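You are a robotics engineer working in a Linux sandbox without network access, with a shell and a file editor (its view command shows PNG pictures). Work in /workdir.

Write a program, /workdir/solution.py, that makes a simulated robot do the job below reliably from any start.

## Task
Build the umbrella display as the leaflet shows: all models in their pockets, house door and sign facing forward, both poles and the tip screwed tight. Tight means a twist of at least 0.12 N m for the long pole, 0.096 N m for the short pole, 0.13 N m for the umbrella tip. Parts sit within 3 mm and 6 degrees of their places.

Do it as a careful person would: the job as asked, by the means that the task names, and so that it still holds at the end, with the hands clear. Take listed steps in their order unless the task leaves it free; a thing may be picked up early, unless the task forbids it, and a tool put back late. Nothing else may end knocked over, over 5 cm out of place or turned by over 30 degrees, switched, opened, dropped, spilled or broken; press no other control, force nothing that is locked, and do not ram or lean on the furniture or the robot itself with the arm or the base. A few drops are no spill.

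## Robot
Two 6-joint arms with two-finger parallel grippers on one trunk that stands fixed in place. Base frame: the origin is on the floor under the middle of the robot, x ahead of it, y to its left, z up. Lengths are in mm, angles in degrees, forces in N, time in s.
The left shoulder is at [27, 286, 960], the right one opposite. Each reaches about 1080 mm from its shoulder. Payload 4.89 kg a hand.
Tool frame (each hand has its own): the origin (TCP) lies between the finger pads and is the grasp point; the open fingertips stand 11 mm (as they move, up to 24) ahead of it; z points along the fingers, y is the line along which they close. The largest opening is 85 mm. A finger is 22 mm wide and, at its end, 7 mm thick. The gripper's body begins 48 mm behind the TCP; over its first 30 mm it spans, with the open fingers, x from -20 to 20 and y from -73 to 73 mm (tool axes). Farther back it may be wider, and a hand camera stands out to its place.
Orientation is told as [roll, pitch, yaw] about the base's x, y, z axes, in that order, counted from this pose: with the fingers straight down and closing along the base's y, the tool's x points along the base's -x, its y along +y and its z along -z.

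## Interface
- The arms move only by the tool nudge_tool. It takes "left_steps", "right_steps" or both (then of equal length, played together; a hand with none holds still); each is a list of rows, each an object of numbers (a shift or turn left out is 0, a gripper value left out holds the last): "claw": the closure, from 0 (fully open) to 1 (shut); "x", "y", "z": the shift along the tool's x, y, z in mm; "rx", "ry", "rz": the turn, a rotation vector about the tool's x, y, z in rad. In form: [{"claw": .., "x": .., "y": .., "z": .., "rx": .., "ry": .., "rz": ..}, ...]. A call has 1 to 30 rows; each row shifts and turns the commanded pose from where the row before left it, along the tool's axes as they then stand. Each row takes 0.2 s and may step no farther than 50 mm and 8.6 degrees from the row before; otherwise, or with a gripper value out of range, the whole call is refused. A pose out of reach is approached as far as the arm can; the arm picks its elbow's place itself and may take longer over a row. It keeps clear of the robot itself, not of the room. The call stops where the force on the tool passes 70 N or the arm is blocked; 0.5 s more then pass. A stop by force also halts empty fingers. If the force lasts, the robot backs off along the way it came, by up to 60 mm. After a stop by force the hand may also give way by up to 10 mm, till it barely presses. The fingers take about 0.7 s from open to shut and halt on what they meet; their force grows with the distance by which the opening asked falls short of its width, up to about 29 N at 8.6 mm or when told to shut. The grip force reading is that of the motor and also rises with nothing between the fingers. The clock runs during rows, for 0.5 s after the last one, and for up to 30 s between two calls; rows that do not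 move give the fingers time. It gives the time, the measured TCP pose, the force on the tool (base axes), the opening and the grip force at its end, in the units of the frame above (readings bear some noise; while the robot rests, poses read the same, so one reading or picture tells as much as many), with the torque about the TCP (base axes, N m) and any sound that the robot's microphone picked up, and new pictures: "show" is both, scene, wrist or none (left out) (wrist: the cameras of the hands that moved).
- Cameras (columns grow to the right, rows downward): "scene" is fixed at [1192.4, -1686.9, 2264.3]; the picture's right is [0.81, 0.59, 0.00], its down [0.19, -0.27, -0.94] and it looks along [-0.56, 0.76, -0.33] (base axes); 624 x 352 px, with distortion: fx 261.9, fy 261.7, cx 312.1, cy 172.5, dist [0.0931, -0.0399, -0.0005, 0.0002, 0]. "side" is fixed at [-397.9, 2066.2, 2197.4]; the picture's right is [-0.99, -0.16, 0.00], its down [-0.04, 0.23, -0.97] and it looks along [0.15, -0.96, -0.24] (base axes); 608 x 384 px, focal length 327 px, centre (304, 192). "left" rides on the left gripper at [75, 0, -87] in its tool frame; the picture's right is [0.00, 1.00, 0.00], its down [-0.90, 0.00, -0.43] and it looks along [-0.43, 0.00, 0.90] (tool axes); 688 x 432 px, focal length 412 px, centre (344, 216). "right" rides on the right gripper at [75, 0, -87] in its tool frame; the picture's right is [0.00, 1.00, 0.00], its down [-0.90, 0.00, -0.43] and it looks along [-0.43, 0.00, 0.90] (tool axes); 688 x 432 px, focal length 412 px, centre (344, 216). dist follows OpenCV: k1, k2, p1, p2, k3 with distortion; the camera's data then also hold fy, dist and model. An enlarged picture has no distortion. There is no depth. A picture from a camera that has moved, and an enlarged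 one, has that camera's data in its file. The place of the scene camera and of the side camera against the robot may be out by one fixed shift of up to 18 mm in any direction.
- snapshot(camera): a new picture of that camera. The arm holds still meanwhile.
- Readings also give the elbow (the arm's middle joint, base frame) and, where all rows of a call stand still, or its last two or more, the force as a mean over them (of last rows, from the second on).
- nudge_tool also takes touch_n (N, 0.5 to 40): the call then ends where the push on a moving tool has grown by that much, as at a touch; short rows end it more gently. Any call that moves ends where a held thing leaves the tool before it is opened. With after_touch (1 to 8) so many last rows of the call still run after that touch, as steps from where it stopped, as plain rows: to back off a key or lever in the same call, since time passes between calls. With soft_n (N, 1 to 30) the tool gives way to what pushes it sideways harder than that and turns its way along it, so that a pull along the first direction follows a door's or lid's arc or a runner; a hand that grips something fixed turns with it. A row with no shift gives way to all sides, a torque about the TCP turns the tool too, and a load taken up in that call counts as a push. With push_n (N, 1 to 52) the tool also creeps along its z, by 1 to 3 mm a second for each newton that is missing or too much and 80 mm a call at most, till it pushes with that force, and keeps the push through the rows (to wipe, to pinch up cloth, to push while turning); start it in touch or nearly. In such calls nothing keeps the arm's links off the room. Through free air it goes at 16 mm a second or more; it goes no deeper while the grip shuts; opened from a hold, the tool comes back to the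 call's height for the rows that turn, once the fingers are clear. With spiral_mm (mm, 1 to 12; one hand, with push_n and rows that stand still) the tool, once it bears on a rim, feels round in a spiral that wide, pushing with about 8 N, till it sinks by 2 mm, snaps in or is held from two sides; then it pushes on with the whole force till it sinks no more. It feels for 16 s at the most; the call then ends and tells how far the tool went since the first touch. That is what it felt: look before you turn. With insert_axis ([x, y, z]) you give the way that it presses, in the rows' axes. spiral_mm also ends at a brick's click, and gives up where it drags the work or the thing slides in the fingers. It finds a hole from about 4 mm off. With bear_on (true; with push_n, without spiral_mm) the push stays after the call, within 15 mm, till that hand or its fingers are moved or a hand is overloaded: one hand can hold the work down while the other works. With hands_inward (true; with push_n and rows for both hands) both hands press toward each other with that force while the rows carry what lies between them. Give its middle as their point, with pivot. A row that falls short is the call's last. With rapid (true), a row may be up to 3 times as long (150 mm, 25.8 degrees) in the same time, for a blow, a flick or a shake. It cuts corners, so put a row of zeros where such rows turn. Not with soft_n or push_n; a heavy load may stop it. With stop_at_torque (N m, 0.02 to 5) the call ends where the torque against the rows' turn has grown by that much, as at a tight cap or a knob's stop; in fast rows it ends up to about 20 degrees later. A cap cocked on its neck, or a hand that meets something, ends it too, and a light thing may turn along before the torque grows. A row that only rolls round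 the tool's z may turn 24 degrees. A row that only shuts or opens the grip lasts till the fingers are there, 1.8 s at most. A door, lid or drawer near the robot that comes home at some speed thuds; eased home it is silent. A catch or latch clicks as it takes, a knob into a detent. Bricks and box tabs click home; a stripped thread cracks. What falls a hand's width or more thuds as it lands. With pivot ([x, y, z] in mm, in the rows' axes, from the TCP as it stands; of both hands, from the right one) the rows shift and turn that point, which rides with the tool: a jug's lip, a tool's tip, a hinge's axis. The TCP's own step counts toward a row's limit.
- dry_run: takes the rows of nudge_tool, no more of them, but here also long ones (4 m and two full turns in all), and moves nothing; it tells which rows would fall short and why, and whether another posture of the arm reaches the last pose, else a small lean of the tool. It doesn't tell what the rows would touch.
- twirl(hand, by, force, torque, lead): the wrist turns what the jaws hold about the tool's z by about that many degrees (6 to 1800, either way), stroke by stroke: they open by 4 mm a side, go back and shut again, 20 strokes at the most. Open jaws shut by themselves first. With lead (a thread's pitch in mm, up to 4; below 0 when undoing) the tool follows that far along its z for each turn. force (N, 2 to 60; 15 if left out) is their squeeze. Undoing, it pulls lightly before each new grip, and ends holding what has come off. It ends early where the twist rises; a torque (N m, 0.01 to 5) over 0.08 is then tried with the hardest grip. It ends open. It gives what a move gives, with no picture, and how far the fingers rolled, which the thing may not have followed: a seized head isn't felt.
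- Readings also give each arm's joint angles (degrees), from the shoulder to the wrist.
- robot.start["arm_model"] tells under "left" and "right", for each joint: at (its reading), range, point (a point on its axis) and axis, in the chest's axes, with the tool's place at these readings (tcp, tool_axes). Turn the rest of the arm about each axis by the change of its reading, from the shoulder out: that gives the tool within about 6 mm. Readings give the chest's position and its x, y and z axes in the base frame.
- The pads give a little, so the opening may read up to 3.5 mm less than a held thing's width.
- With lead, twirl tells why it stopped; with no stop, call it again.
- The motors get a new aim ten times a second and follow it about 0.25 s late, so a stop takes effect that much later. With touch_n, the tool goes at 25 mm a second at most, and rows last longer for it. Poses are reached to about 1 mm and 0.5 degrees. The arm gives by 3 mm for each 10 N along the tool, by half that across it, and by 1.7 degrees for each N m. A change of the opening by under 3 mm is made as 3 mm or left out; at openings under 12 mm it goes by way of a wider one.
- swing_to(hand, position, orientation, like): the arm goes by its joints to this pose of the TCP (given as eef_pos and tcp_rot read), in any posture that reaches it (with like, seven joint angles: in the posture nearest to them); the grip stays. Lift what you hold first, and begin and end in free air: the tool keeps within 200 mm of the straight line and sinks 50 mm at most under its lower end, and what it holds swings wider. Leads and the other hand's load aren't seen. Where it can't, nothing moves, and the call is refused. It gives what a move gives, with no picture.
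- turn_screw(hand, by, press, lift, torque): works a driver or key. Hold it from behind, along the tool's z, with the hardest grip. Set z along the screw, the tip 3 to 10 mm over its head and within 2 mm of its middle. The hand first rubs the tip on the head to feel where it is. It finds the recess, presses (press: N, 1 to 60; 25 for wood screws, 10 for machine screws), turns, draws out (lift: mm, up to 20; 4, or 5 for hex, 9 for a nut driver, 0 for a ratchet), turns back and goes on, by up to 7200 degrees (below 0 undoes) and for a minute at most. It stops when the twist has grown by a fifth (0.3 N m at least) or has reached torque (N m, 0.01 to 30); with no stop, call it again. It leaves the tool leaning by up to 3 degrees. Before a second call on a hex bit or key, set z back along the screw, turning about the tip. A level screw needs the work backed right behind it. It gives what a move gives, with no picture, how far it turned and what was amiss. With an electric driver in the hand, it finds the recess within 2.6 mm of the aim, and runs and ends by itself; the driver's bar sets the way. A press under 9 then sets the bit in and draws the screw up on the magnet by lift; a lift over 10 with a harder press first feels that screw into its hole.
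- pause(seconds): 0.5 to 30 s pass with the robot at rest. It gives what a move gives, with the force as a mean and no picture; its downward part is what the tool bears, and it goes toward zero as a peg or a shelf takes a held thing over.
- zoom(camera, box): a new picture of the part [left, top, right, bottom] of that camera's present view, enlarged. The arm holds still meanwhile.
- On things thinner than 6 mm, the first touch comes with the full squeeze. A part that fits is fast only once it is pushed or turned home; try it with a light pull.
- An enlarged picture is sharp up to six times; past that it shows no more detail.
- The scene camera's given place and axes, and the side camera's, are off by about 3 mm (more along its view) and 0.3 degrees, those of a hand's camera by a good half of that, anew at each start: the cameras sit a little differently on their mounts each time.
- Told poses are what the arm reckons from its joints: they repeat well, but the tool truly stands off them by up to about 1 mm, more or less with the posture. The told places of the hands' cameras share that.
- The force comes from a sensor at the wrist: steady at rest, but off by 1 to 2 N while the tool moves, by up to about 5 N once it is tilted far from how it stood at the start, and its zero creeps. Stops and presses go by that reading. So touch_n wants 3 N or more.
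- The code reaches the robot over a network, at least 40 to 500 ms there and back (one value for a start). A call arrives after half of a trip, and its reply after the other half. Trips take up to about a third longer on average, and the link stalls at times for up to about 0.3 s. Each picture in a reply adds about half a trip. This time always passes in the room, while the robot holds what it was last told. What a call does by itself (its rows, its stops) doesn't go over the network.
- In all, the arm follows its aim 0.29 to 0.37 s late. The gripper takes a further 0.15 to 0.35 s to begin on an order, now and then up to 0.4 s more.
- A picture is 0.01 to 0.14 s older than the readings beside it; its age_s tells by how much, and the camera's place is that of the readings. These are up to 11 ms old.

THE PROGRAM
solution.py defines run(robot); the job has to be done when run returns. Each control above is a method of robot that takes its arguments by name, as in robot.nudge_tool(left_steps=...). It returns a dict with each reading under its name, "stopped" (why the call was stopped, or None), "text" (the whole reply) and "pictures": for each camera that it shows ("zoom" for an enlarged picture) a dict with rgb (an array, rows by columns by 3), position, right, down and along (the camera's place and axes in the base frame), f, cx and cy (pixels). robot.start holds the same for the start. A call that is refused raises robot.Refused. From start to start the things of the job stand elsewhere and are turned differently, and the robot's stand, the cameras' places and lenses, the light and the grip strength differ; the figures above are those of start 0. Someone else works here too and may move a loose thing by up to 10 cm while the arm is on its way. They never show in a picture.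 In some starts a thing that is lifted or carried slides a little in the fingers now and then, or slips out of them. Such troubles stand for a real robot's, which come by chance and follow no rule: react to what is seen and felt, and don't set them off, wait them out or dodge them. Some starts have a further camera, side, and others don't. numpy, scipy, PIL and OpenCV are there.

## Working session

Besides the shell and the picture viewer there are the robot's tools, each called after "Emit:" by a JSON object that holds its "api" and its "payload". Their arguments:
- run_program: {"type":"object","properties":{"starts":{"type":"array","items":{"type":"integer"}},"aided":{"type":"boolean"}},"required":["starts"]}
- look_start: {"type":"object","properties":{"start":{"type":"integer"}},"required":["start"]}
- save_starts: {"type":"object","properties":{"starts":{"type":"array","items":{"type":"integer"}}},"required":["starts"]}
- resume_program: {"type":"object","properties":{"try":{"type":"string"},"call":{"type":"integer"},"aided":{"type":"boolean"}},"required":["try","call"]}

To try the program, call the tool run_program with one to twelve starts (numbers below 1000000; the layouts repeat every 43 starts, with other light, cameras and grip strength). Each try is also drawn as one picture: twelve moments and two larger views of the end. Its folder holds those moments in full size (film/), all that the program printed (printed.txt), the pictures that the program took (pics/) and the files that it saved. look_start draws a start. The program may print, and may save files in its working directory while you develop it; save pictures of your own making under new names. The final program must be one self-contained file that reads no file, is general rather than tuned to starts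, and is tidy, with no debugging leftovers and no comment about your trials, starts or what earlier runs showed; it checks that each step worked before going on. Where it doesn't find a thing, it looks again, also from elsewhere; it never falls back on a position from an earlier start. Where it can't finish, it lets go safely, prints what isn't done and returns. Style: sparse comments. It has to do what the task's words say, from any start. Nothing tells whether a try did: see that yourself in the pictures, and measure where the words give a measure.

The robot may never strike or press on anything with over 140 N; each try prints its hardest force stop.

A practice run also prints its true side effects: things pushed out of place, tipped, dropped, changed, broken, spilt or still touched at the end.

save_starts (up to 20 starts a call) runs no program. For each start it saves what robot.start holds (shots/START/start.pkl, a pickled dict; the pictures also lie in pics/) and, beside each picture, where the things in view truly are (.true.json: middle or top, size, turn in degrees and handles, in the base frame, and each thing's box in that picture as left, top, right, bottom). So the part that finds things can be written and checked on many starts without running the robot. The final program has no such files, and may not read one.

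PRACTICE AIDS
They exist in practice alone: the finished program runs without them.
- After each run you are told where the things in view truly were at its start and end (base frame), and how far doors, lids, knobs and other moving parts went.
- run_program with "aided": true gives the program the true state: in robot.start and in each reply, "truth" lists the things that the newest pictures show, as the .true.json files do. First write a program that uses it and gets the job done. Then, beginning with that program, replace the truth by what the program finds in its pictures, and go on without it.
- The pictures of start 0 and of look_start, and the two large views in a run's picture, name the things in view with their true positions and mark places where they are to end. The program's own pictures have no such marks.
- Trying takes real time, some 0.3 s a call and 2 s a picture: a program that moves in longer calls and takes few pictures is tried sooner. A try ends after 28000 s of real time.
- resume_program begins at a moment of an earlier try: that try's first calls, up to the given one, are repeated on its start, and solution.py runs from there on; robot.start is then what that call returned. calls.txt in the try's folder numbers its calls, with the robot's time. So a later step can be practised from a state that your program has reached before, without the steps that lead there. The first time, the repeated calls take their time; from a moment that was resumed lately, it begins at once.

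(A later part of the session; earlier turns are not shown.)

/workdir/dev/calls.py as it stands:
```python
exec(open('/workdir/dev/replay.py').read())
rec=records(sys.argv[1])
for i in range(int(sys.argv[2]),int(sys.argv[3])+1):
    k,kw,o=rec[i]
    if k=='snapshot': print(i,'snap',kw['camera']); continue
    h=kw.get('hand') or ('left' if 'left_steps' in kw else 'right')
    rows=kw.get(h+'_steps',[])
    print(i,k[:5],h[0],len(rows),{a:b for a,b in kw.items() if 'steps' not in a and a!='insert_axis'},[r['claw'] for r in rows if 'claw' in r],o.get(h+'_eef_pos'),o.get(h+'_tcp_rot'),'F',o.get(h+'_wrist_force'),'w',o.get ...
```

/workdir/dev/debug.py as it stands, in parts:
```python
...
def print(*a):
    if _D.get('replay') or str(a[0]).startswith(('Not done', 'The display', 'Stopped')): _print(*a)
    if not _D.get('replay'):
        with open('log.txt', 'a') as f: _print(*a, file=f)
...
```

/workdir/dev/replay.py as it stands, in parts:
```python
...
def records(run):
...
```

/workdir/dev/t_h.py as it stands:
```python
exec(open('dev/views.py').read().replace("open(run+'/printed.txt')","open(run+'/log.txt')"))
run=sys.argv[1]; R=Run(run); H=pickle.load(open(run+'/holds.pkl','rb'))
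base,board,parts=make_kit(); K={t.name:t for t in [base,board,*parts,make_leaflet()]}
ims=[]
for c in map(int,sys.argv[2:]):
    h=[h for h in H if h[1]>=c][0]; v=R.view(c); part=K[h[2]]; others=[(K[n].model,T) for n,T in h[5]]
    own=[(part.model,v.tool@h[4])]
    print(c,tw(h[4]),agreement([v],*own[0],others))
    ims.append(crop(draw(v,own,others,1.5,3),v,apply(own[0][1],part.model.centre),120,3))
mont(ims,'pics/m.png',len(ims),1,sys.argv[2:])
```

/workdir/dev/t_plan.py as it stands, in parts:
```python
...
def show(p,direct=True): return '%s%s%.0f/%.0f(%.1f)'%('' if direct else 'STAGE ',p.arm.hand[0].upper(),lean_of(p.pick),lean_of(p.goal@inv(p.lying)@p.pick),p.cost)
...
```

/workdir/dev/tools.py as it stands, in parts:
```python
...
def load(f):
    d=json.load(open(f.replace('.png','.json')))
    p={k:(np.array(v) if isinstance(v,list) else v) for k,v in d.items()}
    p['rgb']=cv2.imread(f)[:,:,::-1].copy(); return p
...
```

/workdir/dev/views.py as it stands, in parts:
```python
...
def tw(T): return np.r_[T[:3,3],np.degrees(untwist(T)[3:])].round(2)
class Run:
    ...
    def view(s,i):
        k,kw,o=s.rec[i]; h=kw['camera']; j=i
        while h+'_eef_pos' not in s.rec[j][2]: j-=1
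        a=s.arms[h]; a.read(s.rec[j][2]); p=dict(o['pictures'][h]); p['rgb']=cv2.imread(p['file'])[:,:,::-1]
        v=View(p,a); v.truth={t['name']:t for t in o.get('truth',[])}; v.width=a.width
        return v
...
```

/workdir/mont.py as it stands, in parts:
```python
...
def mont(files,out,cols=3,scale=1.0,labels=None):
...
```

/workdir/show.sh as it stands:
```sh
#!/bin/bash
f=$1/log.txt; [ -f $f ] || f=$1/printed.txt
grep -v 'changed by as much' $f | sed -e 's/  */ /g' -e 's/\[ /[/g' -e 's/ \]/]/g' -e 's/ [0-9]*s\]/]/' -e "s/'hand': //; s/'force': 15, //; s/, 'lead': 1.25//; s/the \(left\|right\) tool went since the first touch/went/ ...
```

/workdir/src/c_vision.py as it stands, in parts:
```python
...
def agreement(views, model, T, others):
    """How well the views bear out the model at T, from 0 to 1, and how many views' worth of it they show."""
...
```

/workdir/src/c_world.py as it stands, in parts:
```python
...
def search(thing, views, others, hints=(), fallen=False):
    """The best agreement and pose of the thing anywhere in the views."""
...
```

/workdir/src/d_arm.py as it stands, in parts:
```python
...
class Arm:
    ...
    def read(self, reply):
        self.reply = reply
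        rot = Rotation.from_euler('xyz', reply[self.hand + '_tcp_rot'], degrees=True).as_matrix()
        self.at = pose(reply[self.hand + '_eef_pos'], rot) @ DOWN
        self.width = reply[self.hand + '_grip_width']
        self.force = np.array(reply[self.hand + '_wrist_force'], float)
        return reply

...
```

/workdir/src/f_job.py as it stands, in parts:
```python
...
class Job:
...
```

Emit:
{"api": "run_program", "payload": {"starts": [5,8,9,10,11,12,13,14,15,16,17,18], "aided": true}}

```text
start 5: the program ran to its end; ended at 1294 s after 463 calls; force stops 0; side effects: none; picture: runs/022_start5/film.png
truly, at the start (base frame, mm): display house middle [590.0, 33.0, 763.0], turned -29.0 degrees; display boat middle [690.0, -74.0, 755.0], turned 129.0 degrees; display car middle [613.0, -65.0, 755.0], turned 72.0 degrees; display sign middle [678.0, 341.0, 760.0], turned 27.0 degrees; foot ring middle [627.0, 220.0, 745.0], turned 132.0 degrees; umbrella canopy middle [838.0, 337.0, 768.0], turned -177.0 degrees; long pole middle [894.0, -158.0, 789.0], turned -61.0 degrees; short pole middle [868.0, -113.0, 788.0], turned -61.0 degrees; umbrella tip middle [588.0, 114.0, 749.0], turned -152.0 degrees; pole board middle [868.0, -113.0, 753.0], turned -61.0 degrees; display base middle [770.0, 105.0, 759.0], turned -90.0 degrees
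truly, at the end (base frame, mm): display house middle [802.0, 159.0, 777.0], turned -90.0 degrees; display boat middle [804.0, 53.0, 769.0], turned -90.0 degrees; display car middle [744.0, 105.0, 769.0], turned -90.0 degrees; display sign middle [701.0, 105.0, 774.0], turned -90.0 degrees; foot ring middle [791.0, 105.0, 765.0], turned 108.0 degrees; umbrella canopy middle [791.0, 105.0, 880.0], turned 90.0 degrees; umbrella tip middle [790.0, 105.0, 923.0], turned 153.0 degrees; driving monitor middle [695.0, 580.0, 768.0], turned -90.0 degrees
The display is built.

start 8: the program ran to its end; ended at 1227 s after 416 calls; force stops 0; side effects: none; picture: runs/022_start8/film.png
truly, at the start (base frame, mm): display house middle [717.0, -182.0, 763.0], turned 131.0 degrees; display boat middle [900.0, 71.0, 755.0], turned 17.0 degrees; display car middle [691.0, -74.0, 755.0], turned 171.0 degrees; display sign middle [647.0, 321.0, 760.0], turned -119.0 degrees; foot ring middle [587.0, 10.0, 745.0], turned 53.0 degrees; umbrella canopy middle [844.0, 367.0, 768.0], turned -89.0 degrees; long pole middle [841.0, -169.0, 789.0], turned -86.0 degrees; display base middle [770.0, 105.0, 759.0], turned -90.0 degrees
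truly, at the end (base frame, mm): display house middle [802.0, 159.0, 777.0], turned -90.0 degrees; display boat middle [804.0, 53.0, 769.0], turned -90.0 degrees; display car middle [744.0, 105.0, 769.0], turned -90.0 degrees; display sign middle [701.0, 105.0, 774.0], turned -90.0 degrees; foot ring middle [790.0, 104.0, 765.0], turned 84.0 degrees; umbrella canopy middle [790.0, 106.0, 880.0], turned -89.0 degrees; umbrella tip middle [790.0, 105.0, 923.0], turned -112.0 degrees; driving monitor middle [695.0, 580.0, 768.0], turned -90.0 degrees
The display is built.

start 9: the program ran to its end; ended at 1160 s after 470 calls; force stops 0; side effects: ud tip is still touched; picture: runs/022_start9/film.png
truly, at the start (base frame, mm): display house middle [479.0, 57.0, 763.0], turned 97.0 degrees; display boat middle [499.0, -72.0, 755.0], turned -124.0 degrees; display car middle [605.0, -8.0, 755.0], turned 9.0 degrees; display sign middle [460.0, 257.0, 760.0], turned 70.0 degrees; umbrella canopy middle [597.0, 386.0, 768.0], turned -1.0 degrees; long pole middle [773.0, -109.0, 789.0], turned -87.0 degrees; short pole middle [771.0, -57.0, 788.0], turned -87.0 degrees; umbrella tip middle [823.0, 53.0, 749.0], turned 178.0 degrees; display base middle [670.0, 155.0, 759.0], turned -90.0 degrees; pole board middle [771.0, -57.0, 753.0], turned -87.0 degrees; memory stick middle [625.0, 575.0, 773.0], turned -90.0 degrees; antenna middle [695.0, 575.0, 778.0], turned -90.0 degrees; plug-in holder middle [660.0, 608.0, 750.0], turned -90.0 degrees; driving monitor middle [595.0, 630.0, 768.0], turned -90.0 degrees; driving monitor middle [660.0, 630.0, 768.0], turned -90.0 degrees
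truly, at the end (base frame, mm): display house middle [702.0, 209.0, 777.0], turned -90.0 degrees; display boat middle [704.0, 103.0, 769.0], turned -90.0 degrees; display car middle [644.0, 155.0, 769.0], turned -90.0 degrees; display sign middle [601.0, 155.0, 774.0], turned -90.0 degrees; umbrella canopy middle [691.0, 155.0, 880.0], turned -87.0 degrees; long pole middle [690.0, 155.0, 809.0], turned -70.0 degrees; umbrella tip middle [685.0, 152.0, 1029.0], turned -152.0 degrees; display base middle [670.0, 155.0, 759.0], turned -90.0 degrees; pole board middle [771.0, -57.0, 753.0], turned -87.0 degrees; leaflet middle [981.0, 108.0, 873.0], turned -88.0 degrees; driving monitor middle [595.0, 630.0, 768.0], turned -90.0 degrees; driving monitor middle [660.0, 630.0, 768.0], turned -90.0 degrees; plug-in holder middle [660.0, 608.0, 750.0], turned -90.0 degrees
Stopped: the tip can not be set down as it is held
Stopped: the tip can not be set down as it is held
Not done: tip

start 10: the program ran to its end; ended at 1408 s after 451 calls; force stops 0; side effects: none; picture: runs/022_start10/film.png
truly, at the start (base frame, mm): display house middle [721.0, -158.0, 763.0], turned 76.0 degrees; display boat middle [624.0, -161.0, 755.0], turned 28.0 degrees; display car middle [577.0, 19.0, 755.0], turned 44.0 degrees; display sign middle [742.0, 195.0, 760.0], turned 97.0 degrees; foot ring middle [530.0, 88.0, 745.0], turned -7.0 degrees; umbrella canopy middle [601.0, 278.0, 768.0], turned -118.0 degrees; long pole middle [822.0, -265.0, 789.0], turned -98.0 degrees; short pole middle [829.0, -214.0, 788.0], turned -98.0 degrees; umbrella tip middle [508.0, -138.0, 749.0], turned 92.0 degrees; display base middle [720.0, 5.0, 759.0], turned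 -90.0 degrees; pole board middle [829.0, -214.0, 753.0], turned -98.0 degrees; memory stick middle [675.0, 425.0, 773.0], turned -90.0 degrees; antenna middle [745.0, 425.0, 778.0], turned -90.0 degrees
truly, at the end (base frame, mm): display house middle [753.0, 59.0, 777.0], turned -90.0 degrees; display boat middle [755.0, -47.0, 769.0], turned -90.0 degrees; display car middle [695.0, 5.0, 769.0], turned -90.0 degrees; display sign middle [651.0, 5.0, 774.0], turned -90.0 degrees; umbrella canopy middle [740.0, 5.0, 879.0], turned -91.0 degrees; umbrella tip middle [741.0, 5.0, 923.0], turned 72.0 degrees; driving monitor middle [645.0, 480.0, 768.0], turned -90.0 degrees
The display is built.

start 11: the program ran to its end; ended at 1309 s after 412 calls; force stops 0; side effects: none; picture: runs/022_start11/film.png
truly, at the start (base frame, mm): display house middle [609.0, -113.0, 763.0], turned -60.0 degrees; display boat middle [596.0, 99.0, 755.0], turned 23.0 degrees; display car middle [632.0, -29.0, 755.0], turned -20.0 degrees; display sign middle [607.0, 332.0, 760.0], turned -71.0 degrees; foot ring middle [574.0, 203.0, 745.0], turned 71.0 degrees; umbrella canopy middle [805.0, 395.0, 768.0], turned 13.0 degrees; long pole middle [738.0, -97.0, 789.0], turned -106.0 degrees; short pole middle [752.0, -47.0, 788.0], turned -106.0 degrees; umbrella tip middle [673.0, -99.0, 749.0], turned 72.0 degrees; display base middle [770.0, 155.0, 759.0], turned -90.0 degrees; pole board middle [752.0, -47.0, 753.0], turned -106.0 degrees; antenna middle [795.0, 575.0, 778.0], turned -90.0 degrees
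truly, at the end (base frame, mm): display house middle [802.0, 209.0, 777.0], turned -90.0 degrees; display boat middle [804.0, 103.0, 769.0], turned -90.0 degrees; display car middle [745.0, 155.0, 769.0], turned -90.0 degrees; display sign middle [701.0, 155.0, 774.0], turned -90.0 degrees; umbrella canopy middle [790.0, 155.0, 879.0], turned -89.0 degrees; umbrella tip middle [790.0, 155.0, 923.0], turned 159.0 degrees; driving monitor middle [695.0, 630.0, 768.0], turned -90.0 degrees
The display is built.

start 12: the program ran to its end; ended at 1507 s after 553 calls; force stops 0; side effects: none; picture: runs/022_start12/film.png
truly, at the start (base frame, mm): display house middle [711.0, -92.0, 763.0], turned 127.0 degrees; display boat middle [598.0, -171.0, 755.0], turned -151.0 degrees; display car middle [592.0, 137.0, 755.0], turned 41.0 degrees; display sign middle [621.0, 314.0, 760.0], turned 29.0 degrees; foot ring middle [612.0, 384.0, 745.0], turned -176.0 degrees; umbrella canopy middle [829.0, 380.0, 768.0], turned -114.0 degrees; long pole middle [874.0, -180.0, 789.0], turned -79.0 degrees; short pole middle [864.0, -129.0, 788.0], turned -79.0 degrees; umbrella tip middle [689.0, 235.0, 749.0], turned -119.0 degrees; memory stick middle [725.0, 525.0, 773.0], turned -90.0 degrees; driving monitor middle [695.0, 580.0, 768.0], turned -90.0 degrees; display base middle [770.0, 105.0, 759.0], turned -90.0 degrees; plug-in holder middle [760.0, 558.0, 750.0], turned -90.0 degrees; driving monitor middle [760.0, 580.0, 768.0], turned -90.0 degrees
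truly, at the end (base frame, mm): display house middle [802.0, 159.0, 777.0], turned -90.0 degrees; display boat middle [805.0, 53.0, 769.0], turned -90.0 degrees; display car middle [745.0, 105.0, 769.0], turned -90.0 degrees; display sign middle [702.0, 105.0, 774.0], turned -90.0 degrees; foot ring middle [791.0, 106.0, 765.0], turned 134.0 degrees; umbrella canopy middle [790.0, 105.0, 879.0], turned -94.0 degrees; umbrella tip middle [791.0, 105.0, 923.0], turned 122.0 degrees; driving monitor middle [695.0, 580.0, 768.0], turned -90.0 degrees
The display is built.

start 13: the program ran to its end; ended at 1193 s after 461 calls; force stops 0; side effects: none; picture: runs/022_start13/film.png
truly, at the start (base frame, mm): display house middle [615.0, 150.0, 763.0], turned -49.0 degrees; display boat middle [627.0, -49.0, 755.0], turned -131.0 degrees; display car middle [766.0, 39.0, 755.0], turned 49.0 degrees; display sign middle [644.0, 447.0, 760.0], turned 73.0 degrees; foot ring middle [606.0, 222.0, 745.0], turned -179.0 degrees; umbrella canopy middle [782.0, 446.0, 768.0], turned -104.0 degrees; long pole middle [848.0, -82.0, 789.0], turned -87.0 degrees; short pole middle [846.0, -30.0, 788.0], turned -87.0 degrees; umbrella tip middle [643.0, 18.0, 749.0], turned -123.0 degrees; pole board middle [846.0, -30.0, 753.0], turned -87.0 degrees; display base middle [770.0, 205.0, 759.0], turned -90.0 degrees; memory stick middle [725.0, 625.0, 773.0], turned -90.0 degrees; antenna middle [795.0, 625.0, 778.0], turned -90.0 degrees; driving monitor middle [695.0, 680.0, 768.0], turned -90.0 degrees; plug-in holder middle [760.0, 658.0, 750.0], turned -90.0 degrees; driving monitor middle [760.0, 680.0, 768.0], turned -90.0 degrees
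truly, at the end (base frame, mm): display house middle [802.0, 260.0, 777.0], turned -90.0 degrees; display boat middle [804.0, 153.0, 769.0], turned -90.0 degrees; display car middle [745.0, 205.0, 769.0], turned -90.0 degrees; display sign middle [702.0, 205.0, 774.0], turned -90.0 degrees; umbrella canopy middle [791.0, 205.0, 880.0], turned -91.0 degrees; long pole middle [791.0, 206.0, 809.0], turned -124.0 degrees; umbrella tip middle [791.0, 206.0, 923.0], turned 140.0 degrees; driving monitor middle [695.0, 680.0, 768.0], turned -90.0 degrees
The display is built.

start 14: the program ran to its end; ended at 1187 s after 411 calls; force stops 0; side effects: none; picture: runs/022_start14/film.png
truly, at the start (base frame, mm): display house middle [570.0, -181.0, 763.0], turned 100.0 degrees; display boat middle [800.0, -111.0, 755.0], turned 3.0 degrees; display car middle [482.0, 39.0, 755.0], turned -69.0 degrees; display sign middle [509.0, 204.0, 760.0], turned 9.0 degrees; foot ring middle [661.0, -114.0, 745.0], turned -78.0 degrees; umbrella canopy middle [735.0, 286.0, 768.0], turned -11.0 degrees; long pole middle [738.0, -208.0, 789.0], turned -92.0 degrees; short pole middle [740.0, -156.0, 788.0], turned -92.0 degrees; umbrella tip middle [655.0, -207.0, 755.0], turned -43.0 degrees; pole board middle [740.0, -156.0, 753.0], turned -92.0 degrees; display base middle [670.0, 55.0, 759.0], turned -90.0 degrees
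truly, at the end (base frame, mm): display house middle [702.0, 109.0, 777.0], turned -90.0 degrees; display boat middle [704.0, 3.0, 769.0], turned -90.0 degrees; display car middle [645.0, 55.0, 769.0], turned -90.0 degrees; display sign middle [602.0, 55.0, 774.0], turned -90.0 degrees; foot ring middle [691.0, 55.0, 765.0], turned -38.0 degrees; umbrella canopy middle [691.0, 55.0, 880.0], turned -90.0 degrees; long pole middle [690.0, 55.0, 809.0], turned -107.0 degrees; umbrella tip middle [690.0, 55.0, 923.0], turned -62.0 degrees; driving monitor middle [595.0, 530.0, 768.0], turned -90.0 degrees; driving monitor middle [660.0, 530.0, 768.0], turned -90.0 degrees; plug-in holder middle [660.0, 508.0, 750.0], turned -90.0 degrees
The display is built.

start 15: the program ran to its end; ended at 1574 s after 535 calls; force stops 0; side effects: none; picture: runs/022_start15/film.png
truly, at the start (base frame, mm): display house middle [564.0, -248.0, 763.0], turned 129.0 degrees; display boat middle [737.0, -176.0, 755.0], turned 72.0 degrees; display car middle [616.0, -136.0, 755.0], turned 166.0 degrees; display sign middle [575.0, 173.0, 760.0], turned -96.0 degrees; foot ring middle [550.0, 17.0, 745.0], turned 89.0 degrees; umbrella canopy middle [762.0, 235.0, 768.0], turned -82.0 degrees; long pole middle [885.0, -278.0, 789.0], turned -69.0 degrees; short pole middle [866.0, -229.0, 788.0], turned -69.0 degrees; umbrella tip middle [736.0, -258.0, 749.0], turned -71.0 degrees; display base middle [720.0, 5.0, 759.0], turned -90.0 degrees; leaflet middle [979.0, 96.0, 873.0], turned -93.0 degrees; pole board middle [866.0, -229.0, 753.0], turned -69.0 degrees; plug-in holder middle [710.0, 458.0, 750.0], turned -90.0 degrees
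truly, at the end (base frame, mm): display house middle [752.0, 59.0, 777.0], turned -90.0 degrees; display boat middle [754.0, -46.0, 769.0], turned -90.0 degrees; display car middle [695.0, 6.0, 769.0], turned -90.0 degrees; display sign middle [651.0, 5.0, 774.0], turned -90.0 degrees; foot ring middle [740.0, 6.0, 765.0], turned 49.0 degrees; umbrella canopy middle [740.0, 5.0, 879.0], turned -88.0 degrees; long pole middle [740.0, 5.0, 809.0], turned -53.0 degrees; umbrella tip middle [740.0, 5.0, 923.0], turned -165.0 degrees; driving monitor middle [645.0, 480.0, 768.0], turned -90.0 degrees
The display is built.

start 16: the program ran to its end; ended at 1075 s after 407 calls; force stops 0; side effects: none; picture: runs/022_start16/film.png
truly, at the start (base frame, mm): display house middle [600.0, 254.0, 763.0], turned 31.0 degrees; display boat middle [636.0, -43.0, 755.0], turned 42.0 degrees; display car middle [604.0, 158.0, 755.0], turned -17.0 degrees; display sign middle [656.0, 369.0, 760.0], turned 46.0 degrees; umbrella canopy middle [827.0, 474.0, 768.0], turned -14.0 degrees; long pole middle [817.0, -51.0, 789.0], turned -125.0 degrees; short pole middle [847.0, -8.0, 788.0], turned -125.0 degrees; umbrella tip middle [929.0, 323.0, 749.0], turned 101.0 degrees; memory stick middle [725.0, 625.0, 773.0], turned -90.0 degrees; antenna middle [795.0, 625.0, 778.0], turned -90.0 degrees; driving monitor middle [695.0, 680.0, 768.0], turned -90.0 degrees; display base middle [770.0, 205.0, 759.0], turned -90.0 degrees; driving monitor middle [760.0, 680.0, 768.0], turned -90.0 degrees; plug-in holder middle [760.0, 658.0, 750.0], turned -90.0 degrees; pole board middle [847.0, -8.0, 753.0], turned -125.0 degrees; driving monitor middle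 [825.0, 680.0, 768.0], turned -90.0 degrees
truly, at the end (base frame, mm): display house middle [802.0, 260.0, 777.0], turned -90.0 degrees; display boat middle [804.0, 154.0, 769.0], turned -89.0 degrees; display car middle [744.0, 206.0, 769.0], turned -90.0 degrees; display sign middle [701.0, 206.0, 774.0], turned -90.0 degrees; foot ring middle [789.0, 206.0, 765.0], turned 18.0 degrees; umbrella canopy middle [790.0, 206.0, 880.0], turned -88.0 degrees; umbrella tip middle [790.0, 206.0, 923.0], turned 161.0 degrees; driving monitor middle [695.0, 680.0, 768.0], turned -90.0 degrees
The display is built.

start 17: the program ran to its end; ended at 1250 s after 467 calls; force stops 0; side effects: dd leaflet was pushed out of place; picture: runs/022_start17/film.png
truly, at the start (base frame, mm): display house middle [514.0, 243.0, 763.0], turned -19.0 degrees; display boat middle [591.0, 79.0, 755.0], turned 22.0 degrees; display car middle [586.0, -32.0, 755.0], turned 66.0 degrees; display sign middle [564.0, 409.0, 760.0], turned -92.0 degrees; foot ring middle [588.0, 282.0, 745.0], turned 31.0 degrees; umbrella canopy middle [747.0, 450.0, 768.0], turned 32.0 degrees; long pole middle [769.0, -45.0, 789.0], turned -105.0 degrees; short pole middle [782.0, 5.0, 788.0], turned -105.0 degrees; umbrella tip middle [645.0, -112.0, 749.0], turned -136.0 degrees; display base middle [720.0, 205.0, 759.0], turned -90.0 degrees; pole board middle [782.0, 5.0, 753.0], turned -105.0 degrees; memory stick middle [675.0, 625.0, 773.0], turned -90.0 degrees; antenna middle [745.0, 625.0, 778.0], turned -90.0 degrees; plug-in holder middle [710.0, 658.0, 750.0], turned -90.0 degrees; driving monitor middle [645.0, 680.0, 768.0], turned -90.0 degrees; driving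 monitor middle [710.0, 680.0, 768.0], turned -90.0 degrees
truly, at the end (base frame, mm): display house middle [753.0, 259.0, 777.0], turned -90.0 degrees; display boat middle [754.0, 153.0, 769.0], turned -90.0 degrees; display car middle [695.0, 205.0, 769.0], turned -90.0 degrees; display sign middle [651.0, 205.0, 774.0], turned -90.0 degrees; umbrella canopy middle [740.0, 205.0, 880.0], turned -90.0 degrees; umbrella tip middle [740.0, 205.0, 923.0], turned 157.0 degrees; driving monitor middle [645.0, 680.0, 768.0], turned -90.0 degrees
The display is built.

start 18: the program ran to its end; ended at 1323 s after 479 calls; force stops 0; side effects: none; picture: runs/022_start18/film.png
truly, at the start (base frame, mm): display house middle [584.0, -248.0, 763.0], turned 171.0 degrees; display boat middle [623.0, -97.0, 755.0], turned 156.0 degrees; display car middle [709.0, -193.0, 755.0], turned 94.0 degrees; display sign middle [600.0, 130.0, 760.0], turned 123.0 degrees; foot ring middle [602.0, 295.0, 745.0], turned 53.0 degrees; umbrella canopy middle [781.0, 272.0, 768.0], turned -82.0 degrees; long pole middle [819.0, -261.0, 789.0], turned -92.0 degrees; short pole middle [821.0, -209.0, 788.0], turned -92.0 degrees; umbrella tip middle [715.0, -318.0, 755.0], turned -170.0 degrees; pole board middle [821.0, -209.0, 753.0], turned -92.0 degrees; display base middle [770.0, 5.0, 759.0], turned -90.0 degrees
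truly, at the end (base frame, mm): display house middle [802.0, 60.0, 777.0], turned -90.0 degrees; display boat middle [804.0, -46.0, 769.0], turned -90.0 degrees; display car middle [744.0, 6.0, 769.0], turned -90.0 degrees; display sign middle [701.0, 6.0, 774.0], turned -90.0 degrees; umbrella canopy middle [790.0, 5.0, 880.0], turned -93.0 degrees; umbrella tip middle [790.0, 6.0, 923.0], turned -171.0 degrees
The display is built.
```

```bash
cd /workdir; cat > brief.sh <<'E'
#!/bin/bash
# only the unusual lines of runs
for r in "$@"; do echo "#### $r"; ./show.sh $r | grep -v 'find[12] 0.[5-9].* l \|hold stayed \(0.[6-9]\|1\).* same\|took\|INSTALLED\| short -\| short [01]\.\|review\|== \|calibrated left\|survey \[\]\|twirl\|wiggle \[[2-9].* [2-9]\|plan .* left cost [01]\.\|short 9.[0-9]\|short 1[89]\|spiral_mm.*-1[08]\.\|display is built' | cut -c1-150; done
E
chmod +x brief.sh; ./show.sh runs/022_start9 | sed -n '/== tip/,$p' | cut -c1-170; ./brief.sh runs/022_start17
```

```text
[340] == tip
[342] find1 0.75 l [836.2 45.9 748.5] off [182.7 -159.5 89.9 0.] err [0.2 0.4 -0.5] yaw 0 tilt 90/90
[344] find2 0.80 l [836.4 45.2 749.6] off [183.3 -158.4 88.5 0.] err [0.3 -0.4 1.] yaw 0 tilt 88/90
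[357] calibrated right [0.34 0. 0.65 0.04 0.24 0.08] [670.45 153.97 739.93 -0.05 0.11 -89.86]
[361] find1 0.90 l [836.4 45.1 749.2] off [182.1 -158.4 90. 0.] err [0.4 -0.5 0.2] yaw 0 tilt 90/90
[363] find2 0.85 l [836.1 45.4 749.4] off [183.9 -159.3 87.5 0.] err [0. -0.3 1.] yaw 0 tilt 88/90
[363] plan tip right cost 9.3 grip None 17.6 open 32.6 lean 13/75 goal [688.95 155.75 913.63]
[377] took tip width 18.2
[380] hold stayed 0.76 same 0.3 q 0.12 est-true [1.2 1.1 -0.3] tilt 0/3 off [-0.8 -0.1 32.3]
[383] hold stayed 0.82 same -0.0 q 0.12 est-true [1.9 0.5 -0.3] tilt 0/3 off [-3. -0.5 17.6]
 short 3.4 [0.6 -0.5 1.]
 wiggle [0.8 -0.]
[391] hold stayed 0.81 same -0.3 q 0.15 est-true [0.9 0.9 -1.] tilt 0/3 off [-0.4 0.9 16.8]
 short 3.2 [-0.1 0.1 1.7]
 wiggle [0. 0.2]
[404] hold stayed 0.82 same 0.1 q 0.11 est-true [1.8 0.4 -0.5] tilt 0/3 off [0.9 -1.5 15.8]
 short 3.4 [-0.2 -0.3 1.1]
 wiggle [0.6 -0.2]
[413] hold stayed 0.81 same 0.0 q 0.17 est-true [1.6 0.6 0.2] tilt 0/2 off [-0.7 -0.6 16.]
 short 3.7 [0.5 0.6 1.2]
 wiggle [0.1 -0.5]
[422] hold stayed 0.82 same 0.1 q 0.12 est-true [1.4 0.8 -0.1] tilt 0/3 off [1.4 0.6 16.1]
 short 3.4 [-0.1 0. 0.3]
 wiggle [-0.2 2.6]
[430] hold stayed 0.84 same -0.4 q 0.14 est-true [1.5 0.4 -1.2] tilt 0/3 off [-2.1 3.2 15.3]
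 short 3.4 [-0.1 0.1 0.6]
 wiggle [-0.5 -0.3]
[441] hold stayed 0.77 same -1.2 q 0.19 est-true [1.5 -1. -0.8] tilt 0/3 off [2.3 -2.1 16.2]
 short 3.4 [-0.4 0.1 1.4]
 wiggle [-0. -0.1]
[451] hold stayed 0.82 same 0.0 q 0.16 est-true [1.7 -1.4 -0.1] tilt 0/3 off [-2.6 3.5 15.9]
 short 3.2 [0. -0.4 1.2]
 wiggle [0.3 -0.2]
[461] hold stayed 0.85 same -0.3 q 0.14 est-true [1.5 -1.3 -0.3] tilt 0/3 off [2.1 -3.6 16.]
 short 3.7 [-0.3 0.3 1.]
 wiggle [-0.5 0.4]
tip: the tip does not go in
tip: the tip can not be set down as it is held
tip: the tip can not be set down as it is held
tip: the tip can not be set down as it is held
tip: the tip can not be set down as it is held
tip: the tip can not be set down as it is held
tip: the tip can not be set down as it is held
tip: the tip can not be set down as it is held
tip: the tip can not be set down as it is held
tip: the tip can not be set down as it is held
tip: the tip can not be set down as it is held
tip: the tip can not be set down as it is held
tip: the tip can not be set down as it is held
tip: the tip can not be set down as it is held
tip: the tip can not be set down as it is held
Stopped: the tip can not be set down as it is held
Stopped: the tip can not be set down as it is held
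Not done: tip
#### runs/022_start17
[42] survey [('short pole', 'err [145.9 807.2 -39.9] yaw 0 tilt 90/0')]
house: the house has moved
[264] find1 0.44 l [916.7 780.9 748.1] off [602.5 -92.8 90. 0.] err [163.5 783.5 -39.9] yaw 0 tilt 90/0
[266] find2 0.42 l [916.7 780.9 748.1] off [602.5 -92.8 90. 0.] err [163.5 783.5 -39.9] yaw 0 tilt 90/0
[266] find1 0.47 l [957.3 689.6 740.1] off [531.2 -100.8 0.1 0.] err [170.3 673.7 -9.4] yaw 0 tilt 0/0
[277] find1 0.36 l [1108.7 663.1 748.1] off [588.2 -92.9 90. 0.] err [360. 642.4 -39.9] yaw 0 tilt 90/0
[295] find8 0.67 r [786.2 14.5 751.] off [196.2 -89.8 0.3 0.] err [-0.6 -1.7 1.5] yaw 0 tilt 0/0
[389] hold stayed 0.15 [0.6, -0.5, 7.1, 1.1] q 0.88 est-true [-0.4 -0.5 -2.1] tilt 0/0 off [0.6 -1.3 1.6]
[402] plan tip left cost 7.7 grip None 17.6 open 32.6 lean 15/75 goal [740. 205.21 913.26]
 short 3.7 [0.5 0. 1.6]
 wiggle [0.2 0.6]
```

```bash
cd /workdir; python dev/t_h.py runs/022_start9 376 383 441; python - <<'E'
import json,glob,numpy as np,collections
D=collections.defaultdict(list)
for s in range(32):
    th={}
    for f in glob.glob(f'shots/{s}/pics/*.true.json'):
        for t in json.load(open(f))['things']: th[t['name'],tuple(t['centre'])]=t
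    b=[t for t in th.values() if t['name']=='display base']
    if not b: continue
    b=b[0]; a=np.radians(b['yaw']); R=np.array([[np.cos(a),np.sin(a)],[-np.sin(a),np.cos(a)]])
    for t in th.values():
        p=R@(np.array(t['centre'][:2])-b['centre'][:2]); n=t['name']+(' far' if t['name']=='leaflet' and p[0]<-300 else '')
        D[n].append([*p,t['centre'][2],*t['size']])
for n,v in D.items(): v=np.array(v); print(n,len(v),v.min(0)[:3].round(),v.max(0)[:3].round(),v.max(0)[3:])
E
```

```text
376 [  10.22    0.81   21.03   -0.11 -104.85    0.01] (np.float64(0.571767105951821), np.float64(0.9948253557567918))
383 [  10.22    0.8    21.03   -0.12 -104.85    0.07] (np.float64(0.11948490589096226), np.float64(0.9896238651102465))
441 [  10.21   -0.81   21.02   -0.2  -104.85    0.28] (np.float64(0.18620584796013737), np.float64(0.9922279792746114))
display house 32 [ -49. -206.  763.] [306. 265. 763.] [44. 40. 47.]
display boat 32 [  34. -189.  755.] [288. 155. 755.] [28. 66. 31.]
display car 32 [ -48. -198.  755.] [287. 152. 755.] [72. 30. 31.]
display sign 32 [-314. -213.  760.] [ 35.  22. 760.] [110.  14.  40.]
foot ring 29 [-293. -233.  745.] [221. 160. 745.] [30. 30. 10.]
umbrella canopy 32 [-281. -119.  768.] [-217.  166.  768.] [164. 164.  57.]
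long pole 31 [244. -32. 789.] [288. 165. 789.] [16. 16. 79.]
short pole 30 [197. -31. 788.] [236. 146. 788.] [16. 16. 77.]
umbrella tip 28 [-130. -212.  749.] [323. 169. 755.] [18. 18. 30.]
display base 32 [  0.   0. 759.] [  0.   0. 759.] [200. 170.  39.]
pole board 26 [197. -31. 753.] [236. 146. 753.] [150.  50.  26.]
leaflet 5 [-91. 258. 873.] [ 69. 316. 873.] [420. 193. 265.]
memory stick 20 [-420.  -45.  773.] [-420.  -45.  773.] [19.  9. 50.]
antenna 16 [-420.   25.  778.] [-420.   25.  778.] [13. 13. 62.]
plug-in holder 14 [-453.  -10.  750.] [-453.  -10.  750.] [106. 180.  20.]
driving monitor 33 [-475.  -75.  768.] [-475.   55.  768.] [46. 24. 40.]
```

View /workdir/pics/m.png

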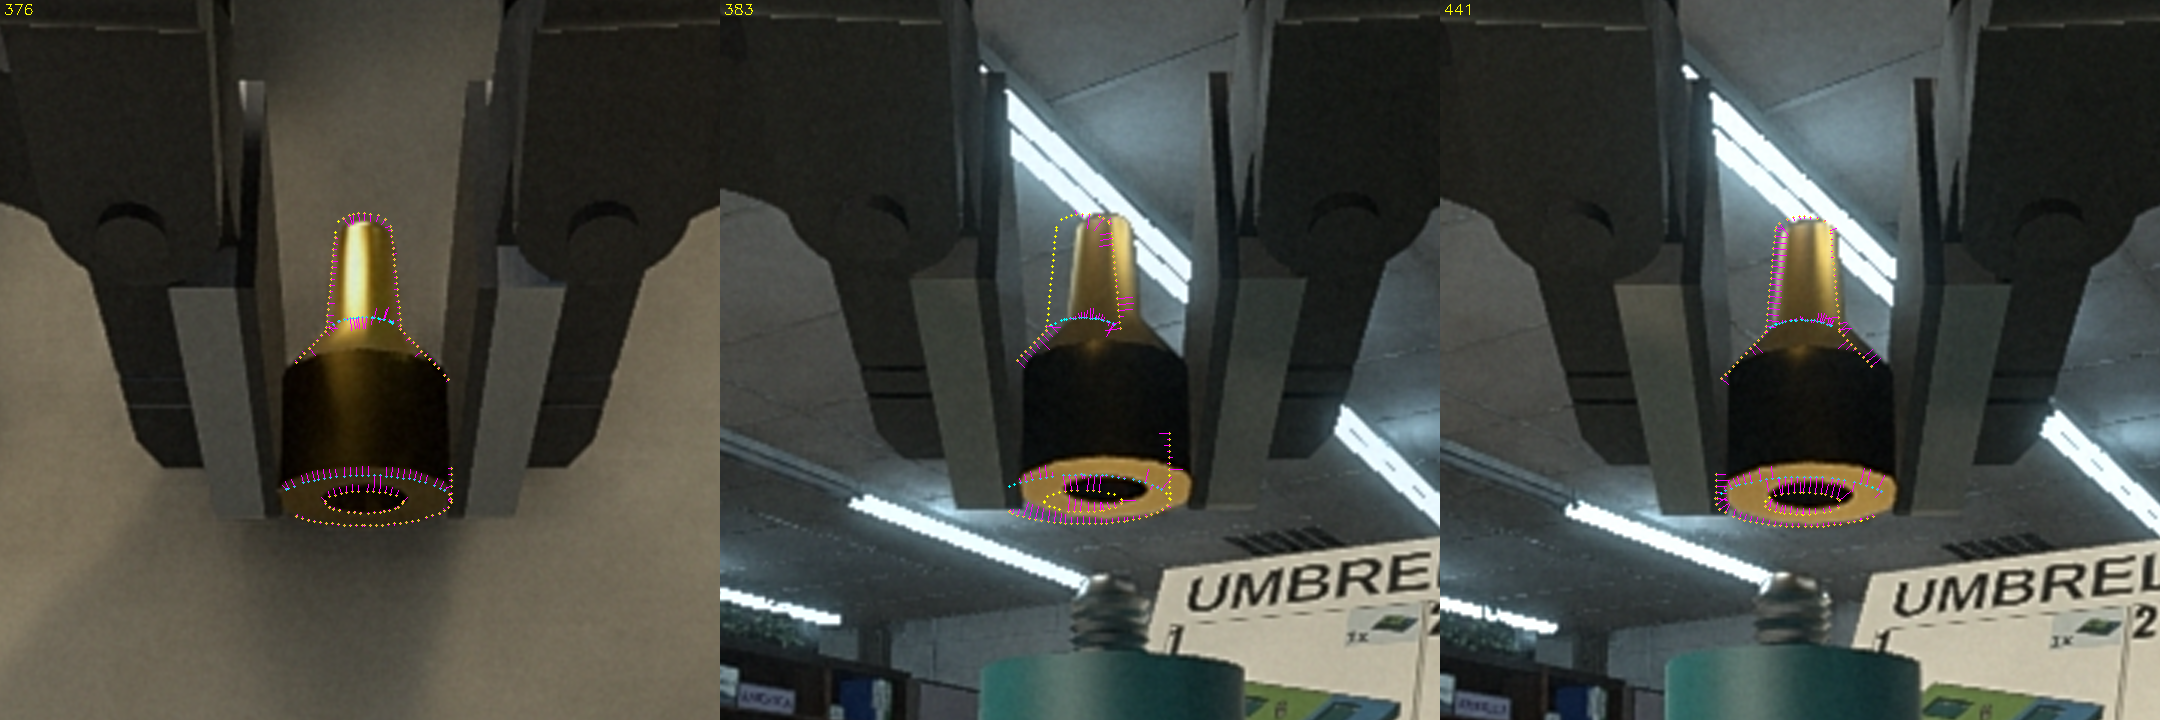

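```bash
cd /workdir; ./show.sh runs/022_start17 | head -14 | cut -c1-150; python dev/calls.py runs/022_start17 1 42 | grep -v snap | cut -c1-90 | awk 'NR%2==0' | head -12; ls runs/022_start17/pics | head -14 | tr '\n' ' '; ls runs/022_start17/o2[67]*
```

```text
[42] calibrated left [1.1 0.47 0.52 -0.07 -0.03 0.13] [719.88 205.04 740.97 -0.03 -0. -90.11]
[42] survey [('short pole', 'err [145.9 807.2 -39.9] yaw 0 tilt 90/0')]
[42] == house
[44] find1 0.83 l [513.7 244. 740.4] off [240.6 -14.8 0.4 71.2] err [-0.3 1.2 1.4] yaw 0 tilt 0/0
[46] find2 0.87 l [513.3 243.4 742.] off [240.7 -12.9 0.2 71.2] err [-0.6 0.5 3.] yaw 0 tilt 0/0
[46] plan house left cost 0.4 grip 1 34 open 49 lean 0/0 goal [753.59 257.89 754.96]
house: the house has moved
[53] find1 0.78 l [513.3 336.2 740.3] off [252.8 -14.9 0.4 75.4] err [0.3 1.3 1.3] yaw 0 tilt 0/0
[55] find1 0.94 l [512.6 334.4 740.4] off [252.8 -14.6 0.2 75.2] err [-0.5 -0.6 1.5] yaw 0 tilt 0/0
[57] find2 0.81 l [512.8 334.9 741.8] off [252.7 -13.3 0.2 75.3] err [-0.2 -0.1 2.8] yaw 0 tilt 0/0
[57] plan house left cost 0.4 grip 1 34 open 49 lean 0/0 goal [753.22 257.1 755.12]
[68] took house width 34.1
[70] hold stayed 0.95 same -0.2 q 0.97 est-true [0.6 -0.3 -1.3] tilt 0/0 off [2.7 1. 24.9]
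[73] hold stayed 0.95 same -0.4 q 0.96 est-true [0.1 0.1 -1.5] tilt 0/1 off [0.1 -0.4 12.3]
3 nudge r 8 {} [] [320.0, -110.4, 1080.1] [0.0, 0.0, -0.1] F [-0.3, 0.1, 0.3] w 85.1  
7 nudge r 5 {} [] [480.4, -110.2, 1080.4] [0.0, 0.2, 0.0] F [-0.5, 0.7, 0.2] w 85.1  
11 nudge r 5 {} [] [639.8, -110.0, 1080.7] [0.0, 0.1, 0.0] F [-0.7, 0.5, -0.1] w 85.1  
15 nudge r 6 {} [] [799.8, -109.9, 1079.7] [0.0, 0.1, 0.0] F [-0.6, 0.5, 0.3] w 85.1  
19 nudge r 16 {} [] [780.7, -169.4, 1080.1] [0.2, -0.2, 99.9] F [-1.0, 1.0, 0.0] w 85.1  
23 nudge r 6 {} [] [619.6, -169.9, 1080.1] [0.1, -0.2, 99.8] F [-0.5, 0.7, 0.3] w 85.1  
27 nudge r 5 {} [] [460.1, -170.1, 1080.3] [0.1, -0.2, 99.8] F [-0.2, 0.4, 0.2] w 85.1  
30 nudge l 30 {} [] [692.0, 248.2, 991.8] [-0.3, 0.1, -111.6] F [-0.7, -0.4, -0.4] w 85.1 
33 nudge l 13 {} [] [635.5, 254.6, 912.5] [29.0, -7.2, -95.1] F [0.3, 0.9, 0.5] w 85.1  
37 nudge l 12 {} [] [698.5, 211.4, 939.9] [0.2, 0.0, -18.2] F [-0.2, 0.0, -0.2] w 85.1  
41 nudge l 13 {} [] [673.1, 196.8, 935.1] [-14.6, 3.7, 86.2] F [-0.5, 0.3, 0.0] w 85.1  
000_left.json 000_left.png 000_right.json 000_right.png 000_scene.json 000_scene.png 000_side.json 000_side.png 002_left.json 002_left.png 005_right.json 005_right.png 007_left.json 007_left.png runs/022_start17/o261.jpg
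runs/022_start17/o264.jpg
runs/022_start17/o266.jpg
runs/022_start17/o268.jpg
runs/022_start17/o270.jpg
runs/022_start17/o273.jpg
runs/022_start17/o275.jpg
runs/022_start17/o277.jpg
runs/022_start17/o279.jpg
```

```bash
cd /workdir; python - <<'E'
exec(open('dev/replay.py').read())
R=records('runs/022_start17')
f=[o['pictures'][kw['camera']]['file'] for k,kw,o in R if k=='snapshot']
mont([cv2.imread(x)[::-1,::-1].copy() for x in f[:14]]+['runs/022_start17/o264.jpg','runs/022_start17/o277.jpg'],'pics/m.png',4,0.62)
E
```

```text
(no output)
```

View /workdir/pics/m.png

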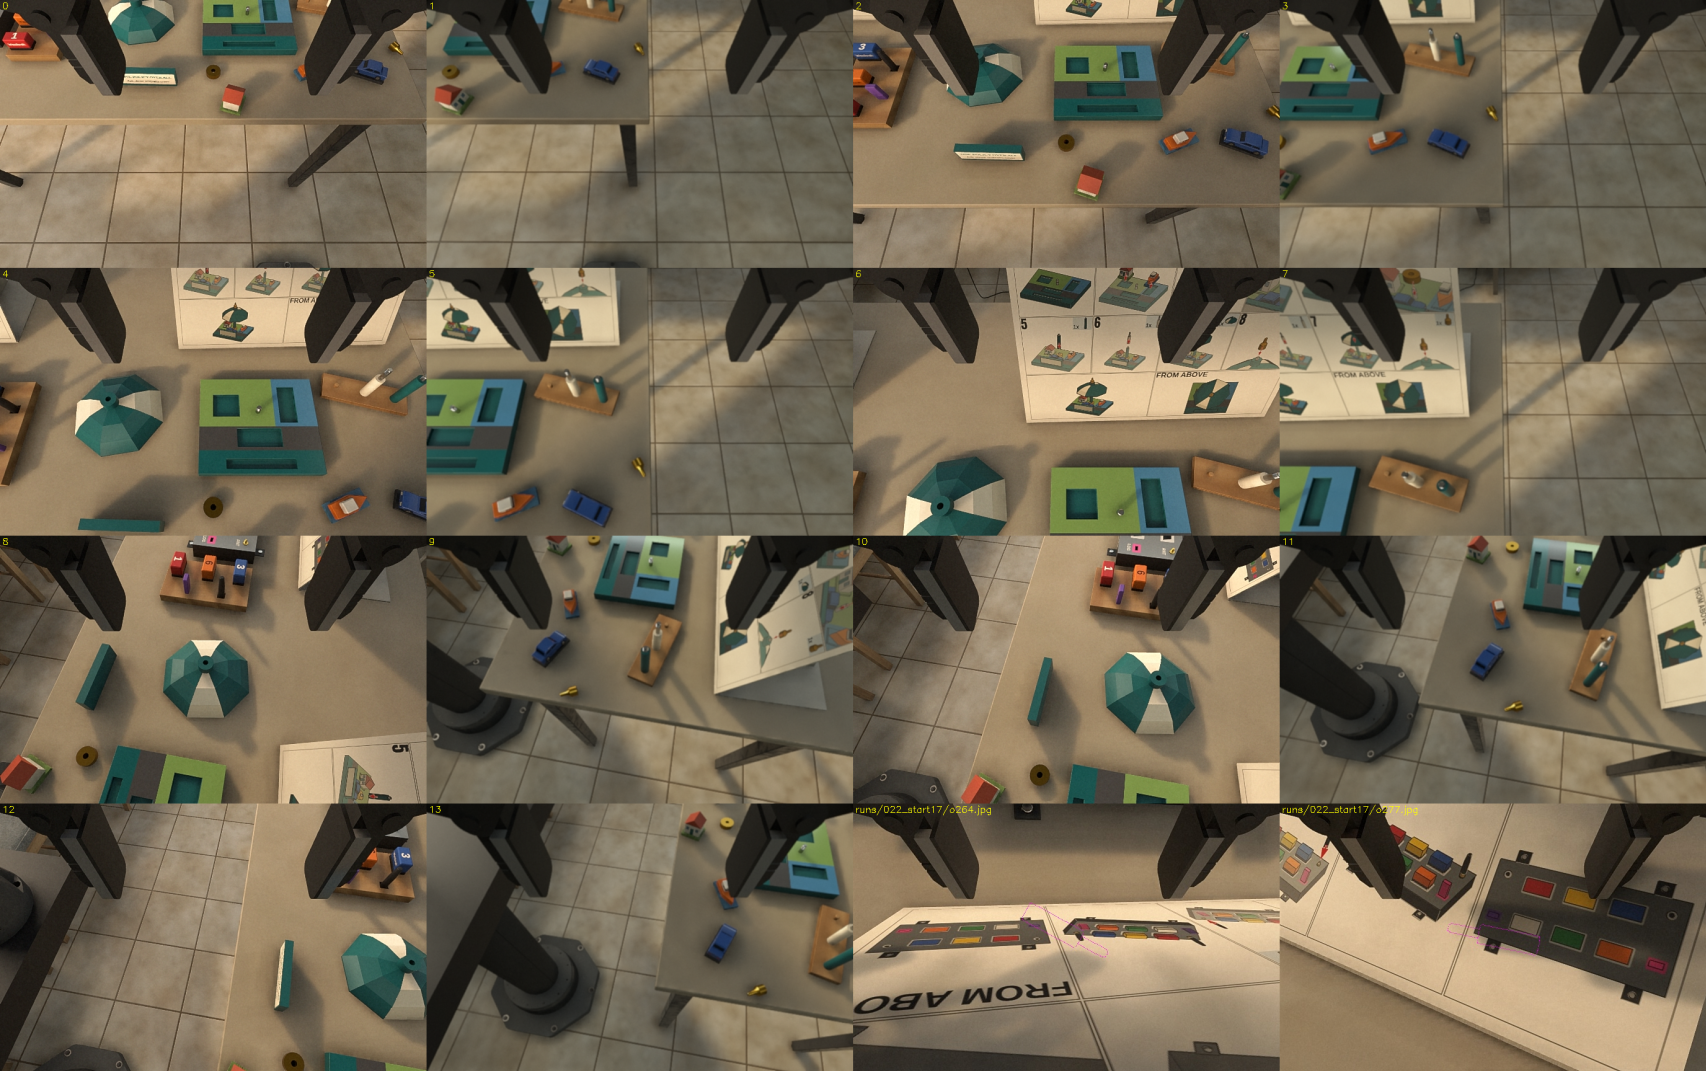

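```bash
cd /workdir; cat > dev/t_sv.py <<'E'
exec(open('dev/views.py').read())
for run in sys.argv[1:]:
    R=Run(run); J=Job(R.fake); J.arms=J.left,J.right=R.arms['left'],R.arms['right']
    for a in J.arms: a.lens_fix=np.eye(4)
    V=[R.view(i) for i in range(2,17,2)]
    sc,T=search(J.base,V,[])
    print(run,'%.2f'%sc,tw(T),[ '%.2f/%.1f'%agreement([v],J.base.model,T,[]) for v in V],J.left.table_colour,J.right.table_colour,flush=True)
E
python dev/t_sv.py runs/022_start{17,5,8,9,10,11,12,13,14,15,16,18} | cut -c10-220
```

```text
start17 0.23 [709.6  203.35 740.7   -0.25   0.01 -90.04] ['0.23/1.0', '0.08/0.2', '0.21/1.0', '0.04/0.7', '0.23/1.0', '0.23/0.7', '0.51/0.4', '0.55/0.2'] [131. 115.  89.] [107. 102.  86.]
start5 0.63 [772.3  104.68 736.75  -0.42  -0.11 -89.74] ['0.62/0.6', '0.14/0.5', '0.77/0.6', '0.24/0.5', '0.67/1.0', '0.91/1.0', '0.48/0.8', '0.88/0.8'] [179. 157. 132.] [132. 117. 101.]
start8 0.41 [766.5   99.96 736.84  -0.53  -0.74 -90.43] ['0.07/0.6', '0.26/0.4', '0.19/0.6', '0.63/0.6', '0.21/1.0', '0.88/1.0', '0.23/0.8', '0.74/0.8'] [140. 128. 105.] [125. 119. 100.]
start9 0.70 [669.74 154.03 735.97   0.28   0.46 -89.68] ['0.79/0.9', '0.37/0.4', '0.86/0.9', '0.36/0.9', '0.86/1.0', '0.68/0.9', '0.74/0.2', '0.96/0.2'] [190. 161. 131.] [150. 144. 123.]
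start10 0.65 [719.61   4.41 738.39  -0.46  -0.25 -89.95] ['0.74/0.3', '0.79/0.9', '0.59/0.7', '0.83/0.9', '0.36/0.9', '0.85/1.0', '0.17/0.4', '0.81/0.5'] [121. 115. 101.] [157. 144. 125.]
start11 0.47 [768.73 153.71 740.36  -0.74  -0.09 -90.13] ['0.08/0.7', '0.80/0.3', '0.16/0.8', '0.84/0.5', '0.28/1.0', '0.87/1.0', '0.37/0.8', '0.73/0.6'] [119. 110.  93.] [110. 103.  90.]
start12 0.59 [769.11 104.03 739.     0.22  -0.81 -90.13] ['0.15/0.6', '0.68/0.4', '0.29/0.6', '0.76/0.6', '0.37/1.0', '0.84/1.0', '0.63/0.8', '0.87/0.8'] [139. 128. 110.] [159. 144. 126.]
start13 0.56 [770.43 203.67 742.63   0.01   0.38 -89.95] ['0.63/0.7', '0.00/0.0', '0.86/1.0', '0.12/0.5', '0.94/1.0', '0.07/0.8', '0.88/0.8', '0.06/0.5'] [132. 120. 102.] [125. 113.  96.]
start14 0.77 [669.06  56.25 738.49   0.09   0.01 -89.96] ['0.39/0.5', '0.74/0.7', '0.70/0.9', '0.83/0.9', '0.74/1.0', '0.92/1.0', '0.88/0.2', '0.88/0.2'] [133. 118.  96.] [133. 119. 101.]
start15 0.84 [719.7    6.49 740.6   -0.32   0.32 -90.13] ['0.69/0.3', '0.79/0.9', '0.82/0.7', '0.86/0.9', '0.86/0.9', '0.85/1.0', '0.83/0.3', '0.89/0.5'] [137. 135. 119.] [137. 126. 106.]
start16 0.61 [767.71 204.58 740.85   0.18   0.03 -89.92] ['0.74/0.7', '0.00/0.0', '0.44/1.0', '0.85/0.6', '0.47/1.0', '0.91/0.8', '0.39/0.8', '0.80/0.5'] [139. 134. 119.] [118. 112.  95.]
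start18 0.72 [770.75   4.05 739.16  -0.41   0.06 -90.19] ['0.78/0.2', '0.80/0.7', '0.81/0.5', '0.84/0.9', '0.52/0.9', '0.91/1.0', '0.34/0.6', '0.86/0.8'] [134. 126. 111.] [123.5 120.  107. ]
```

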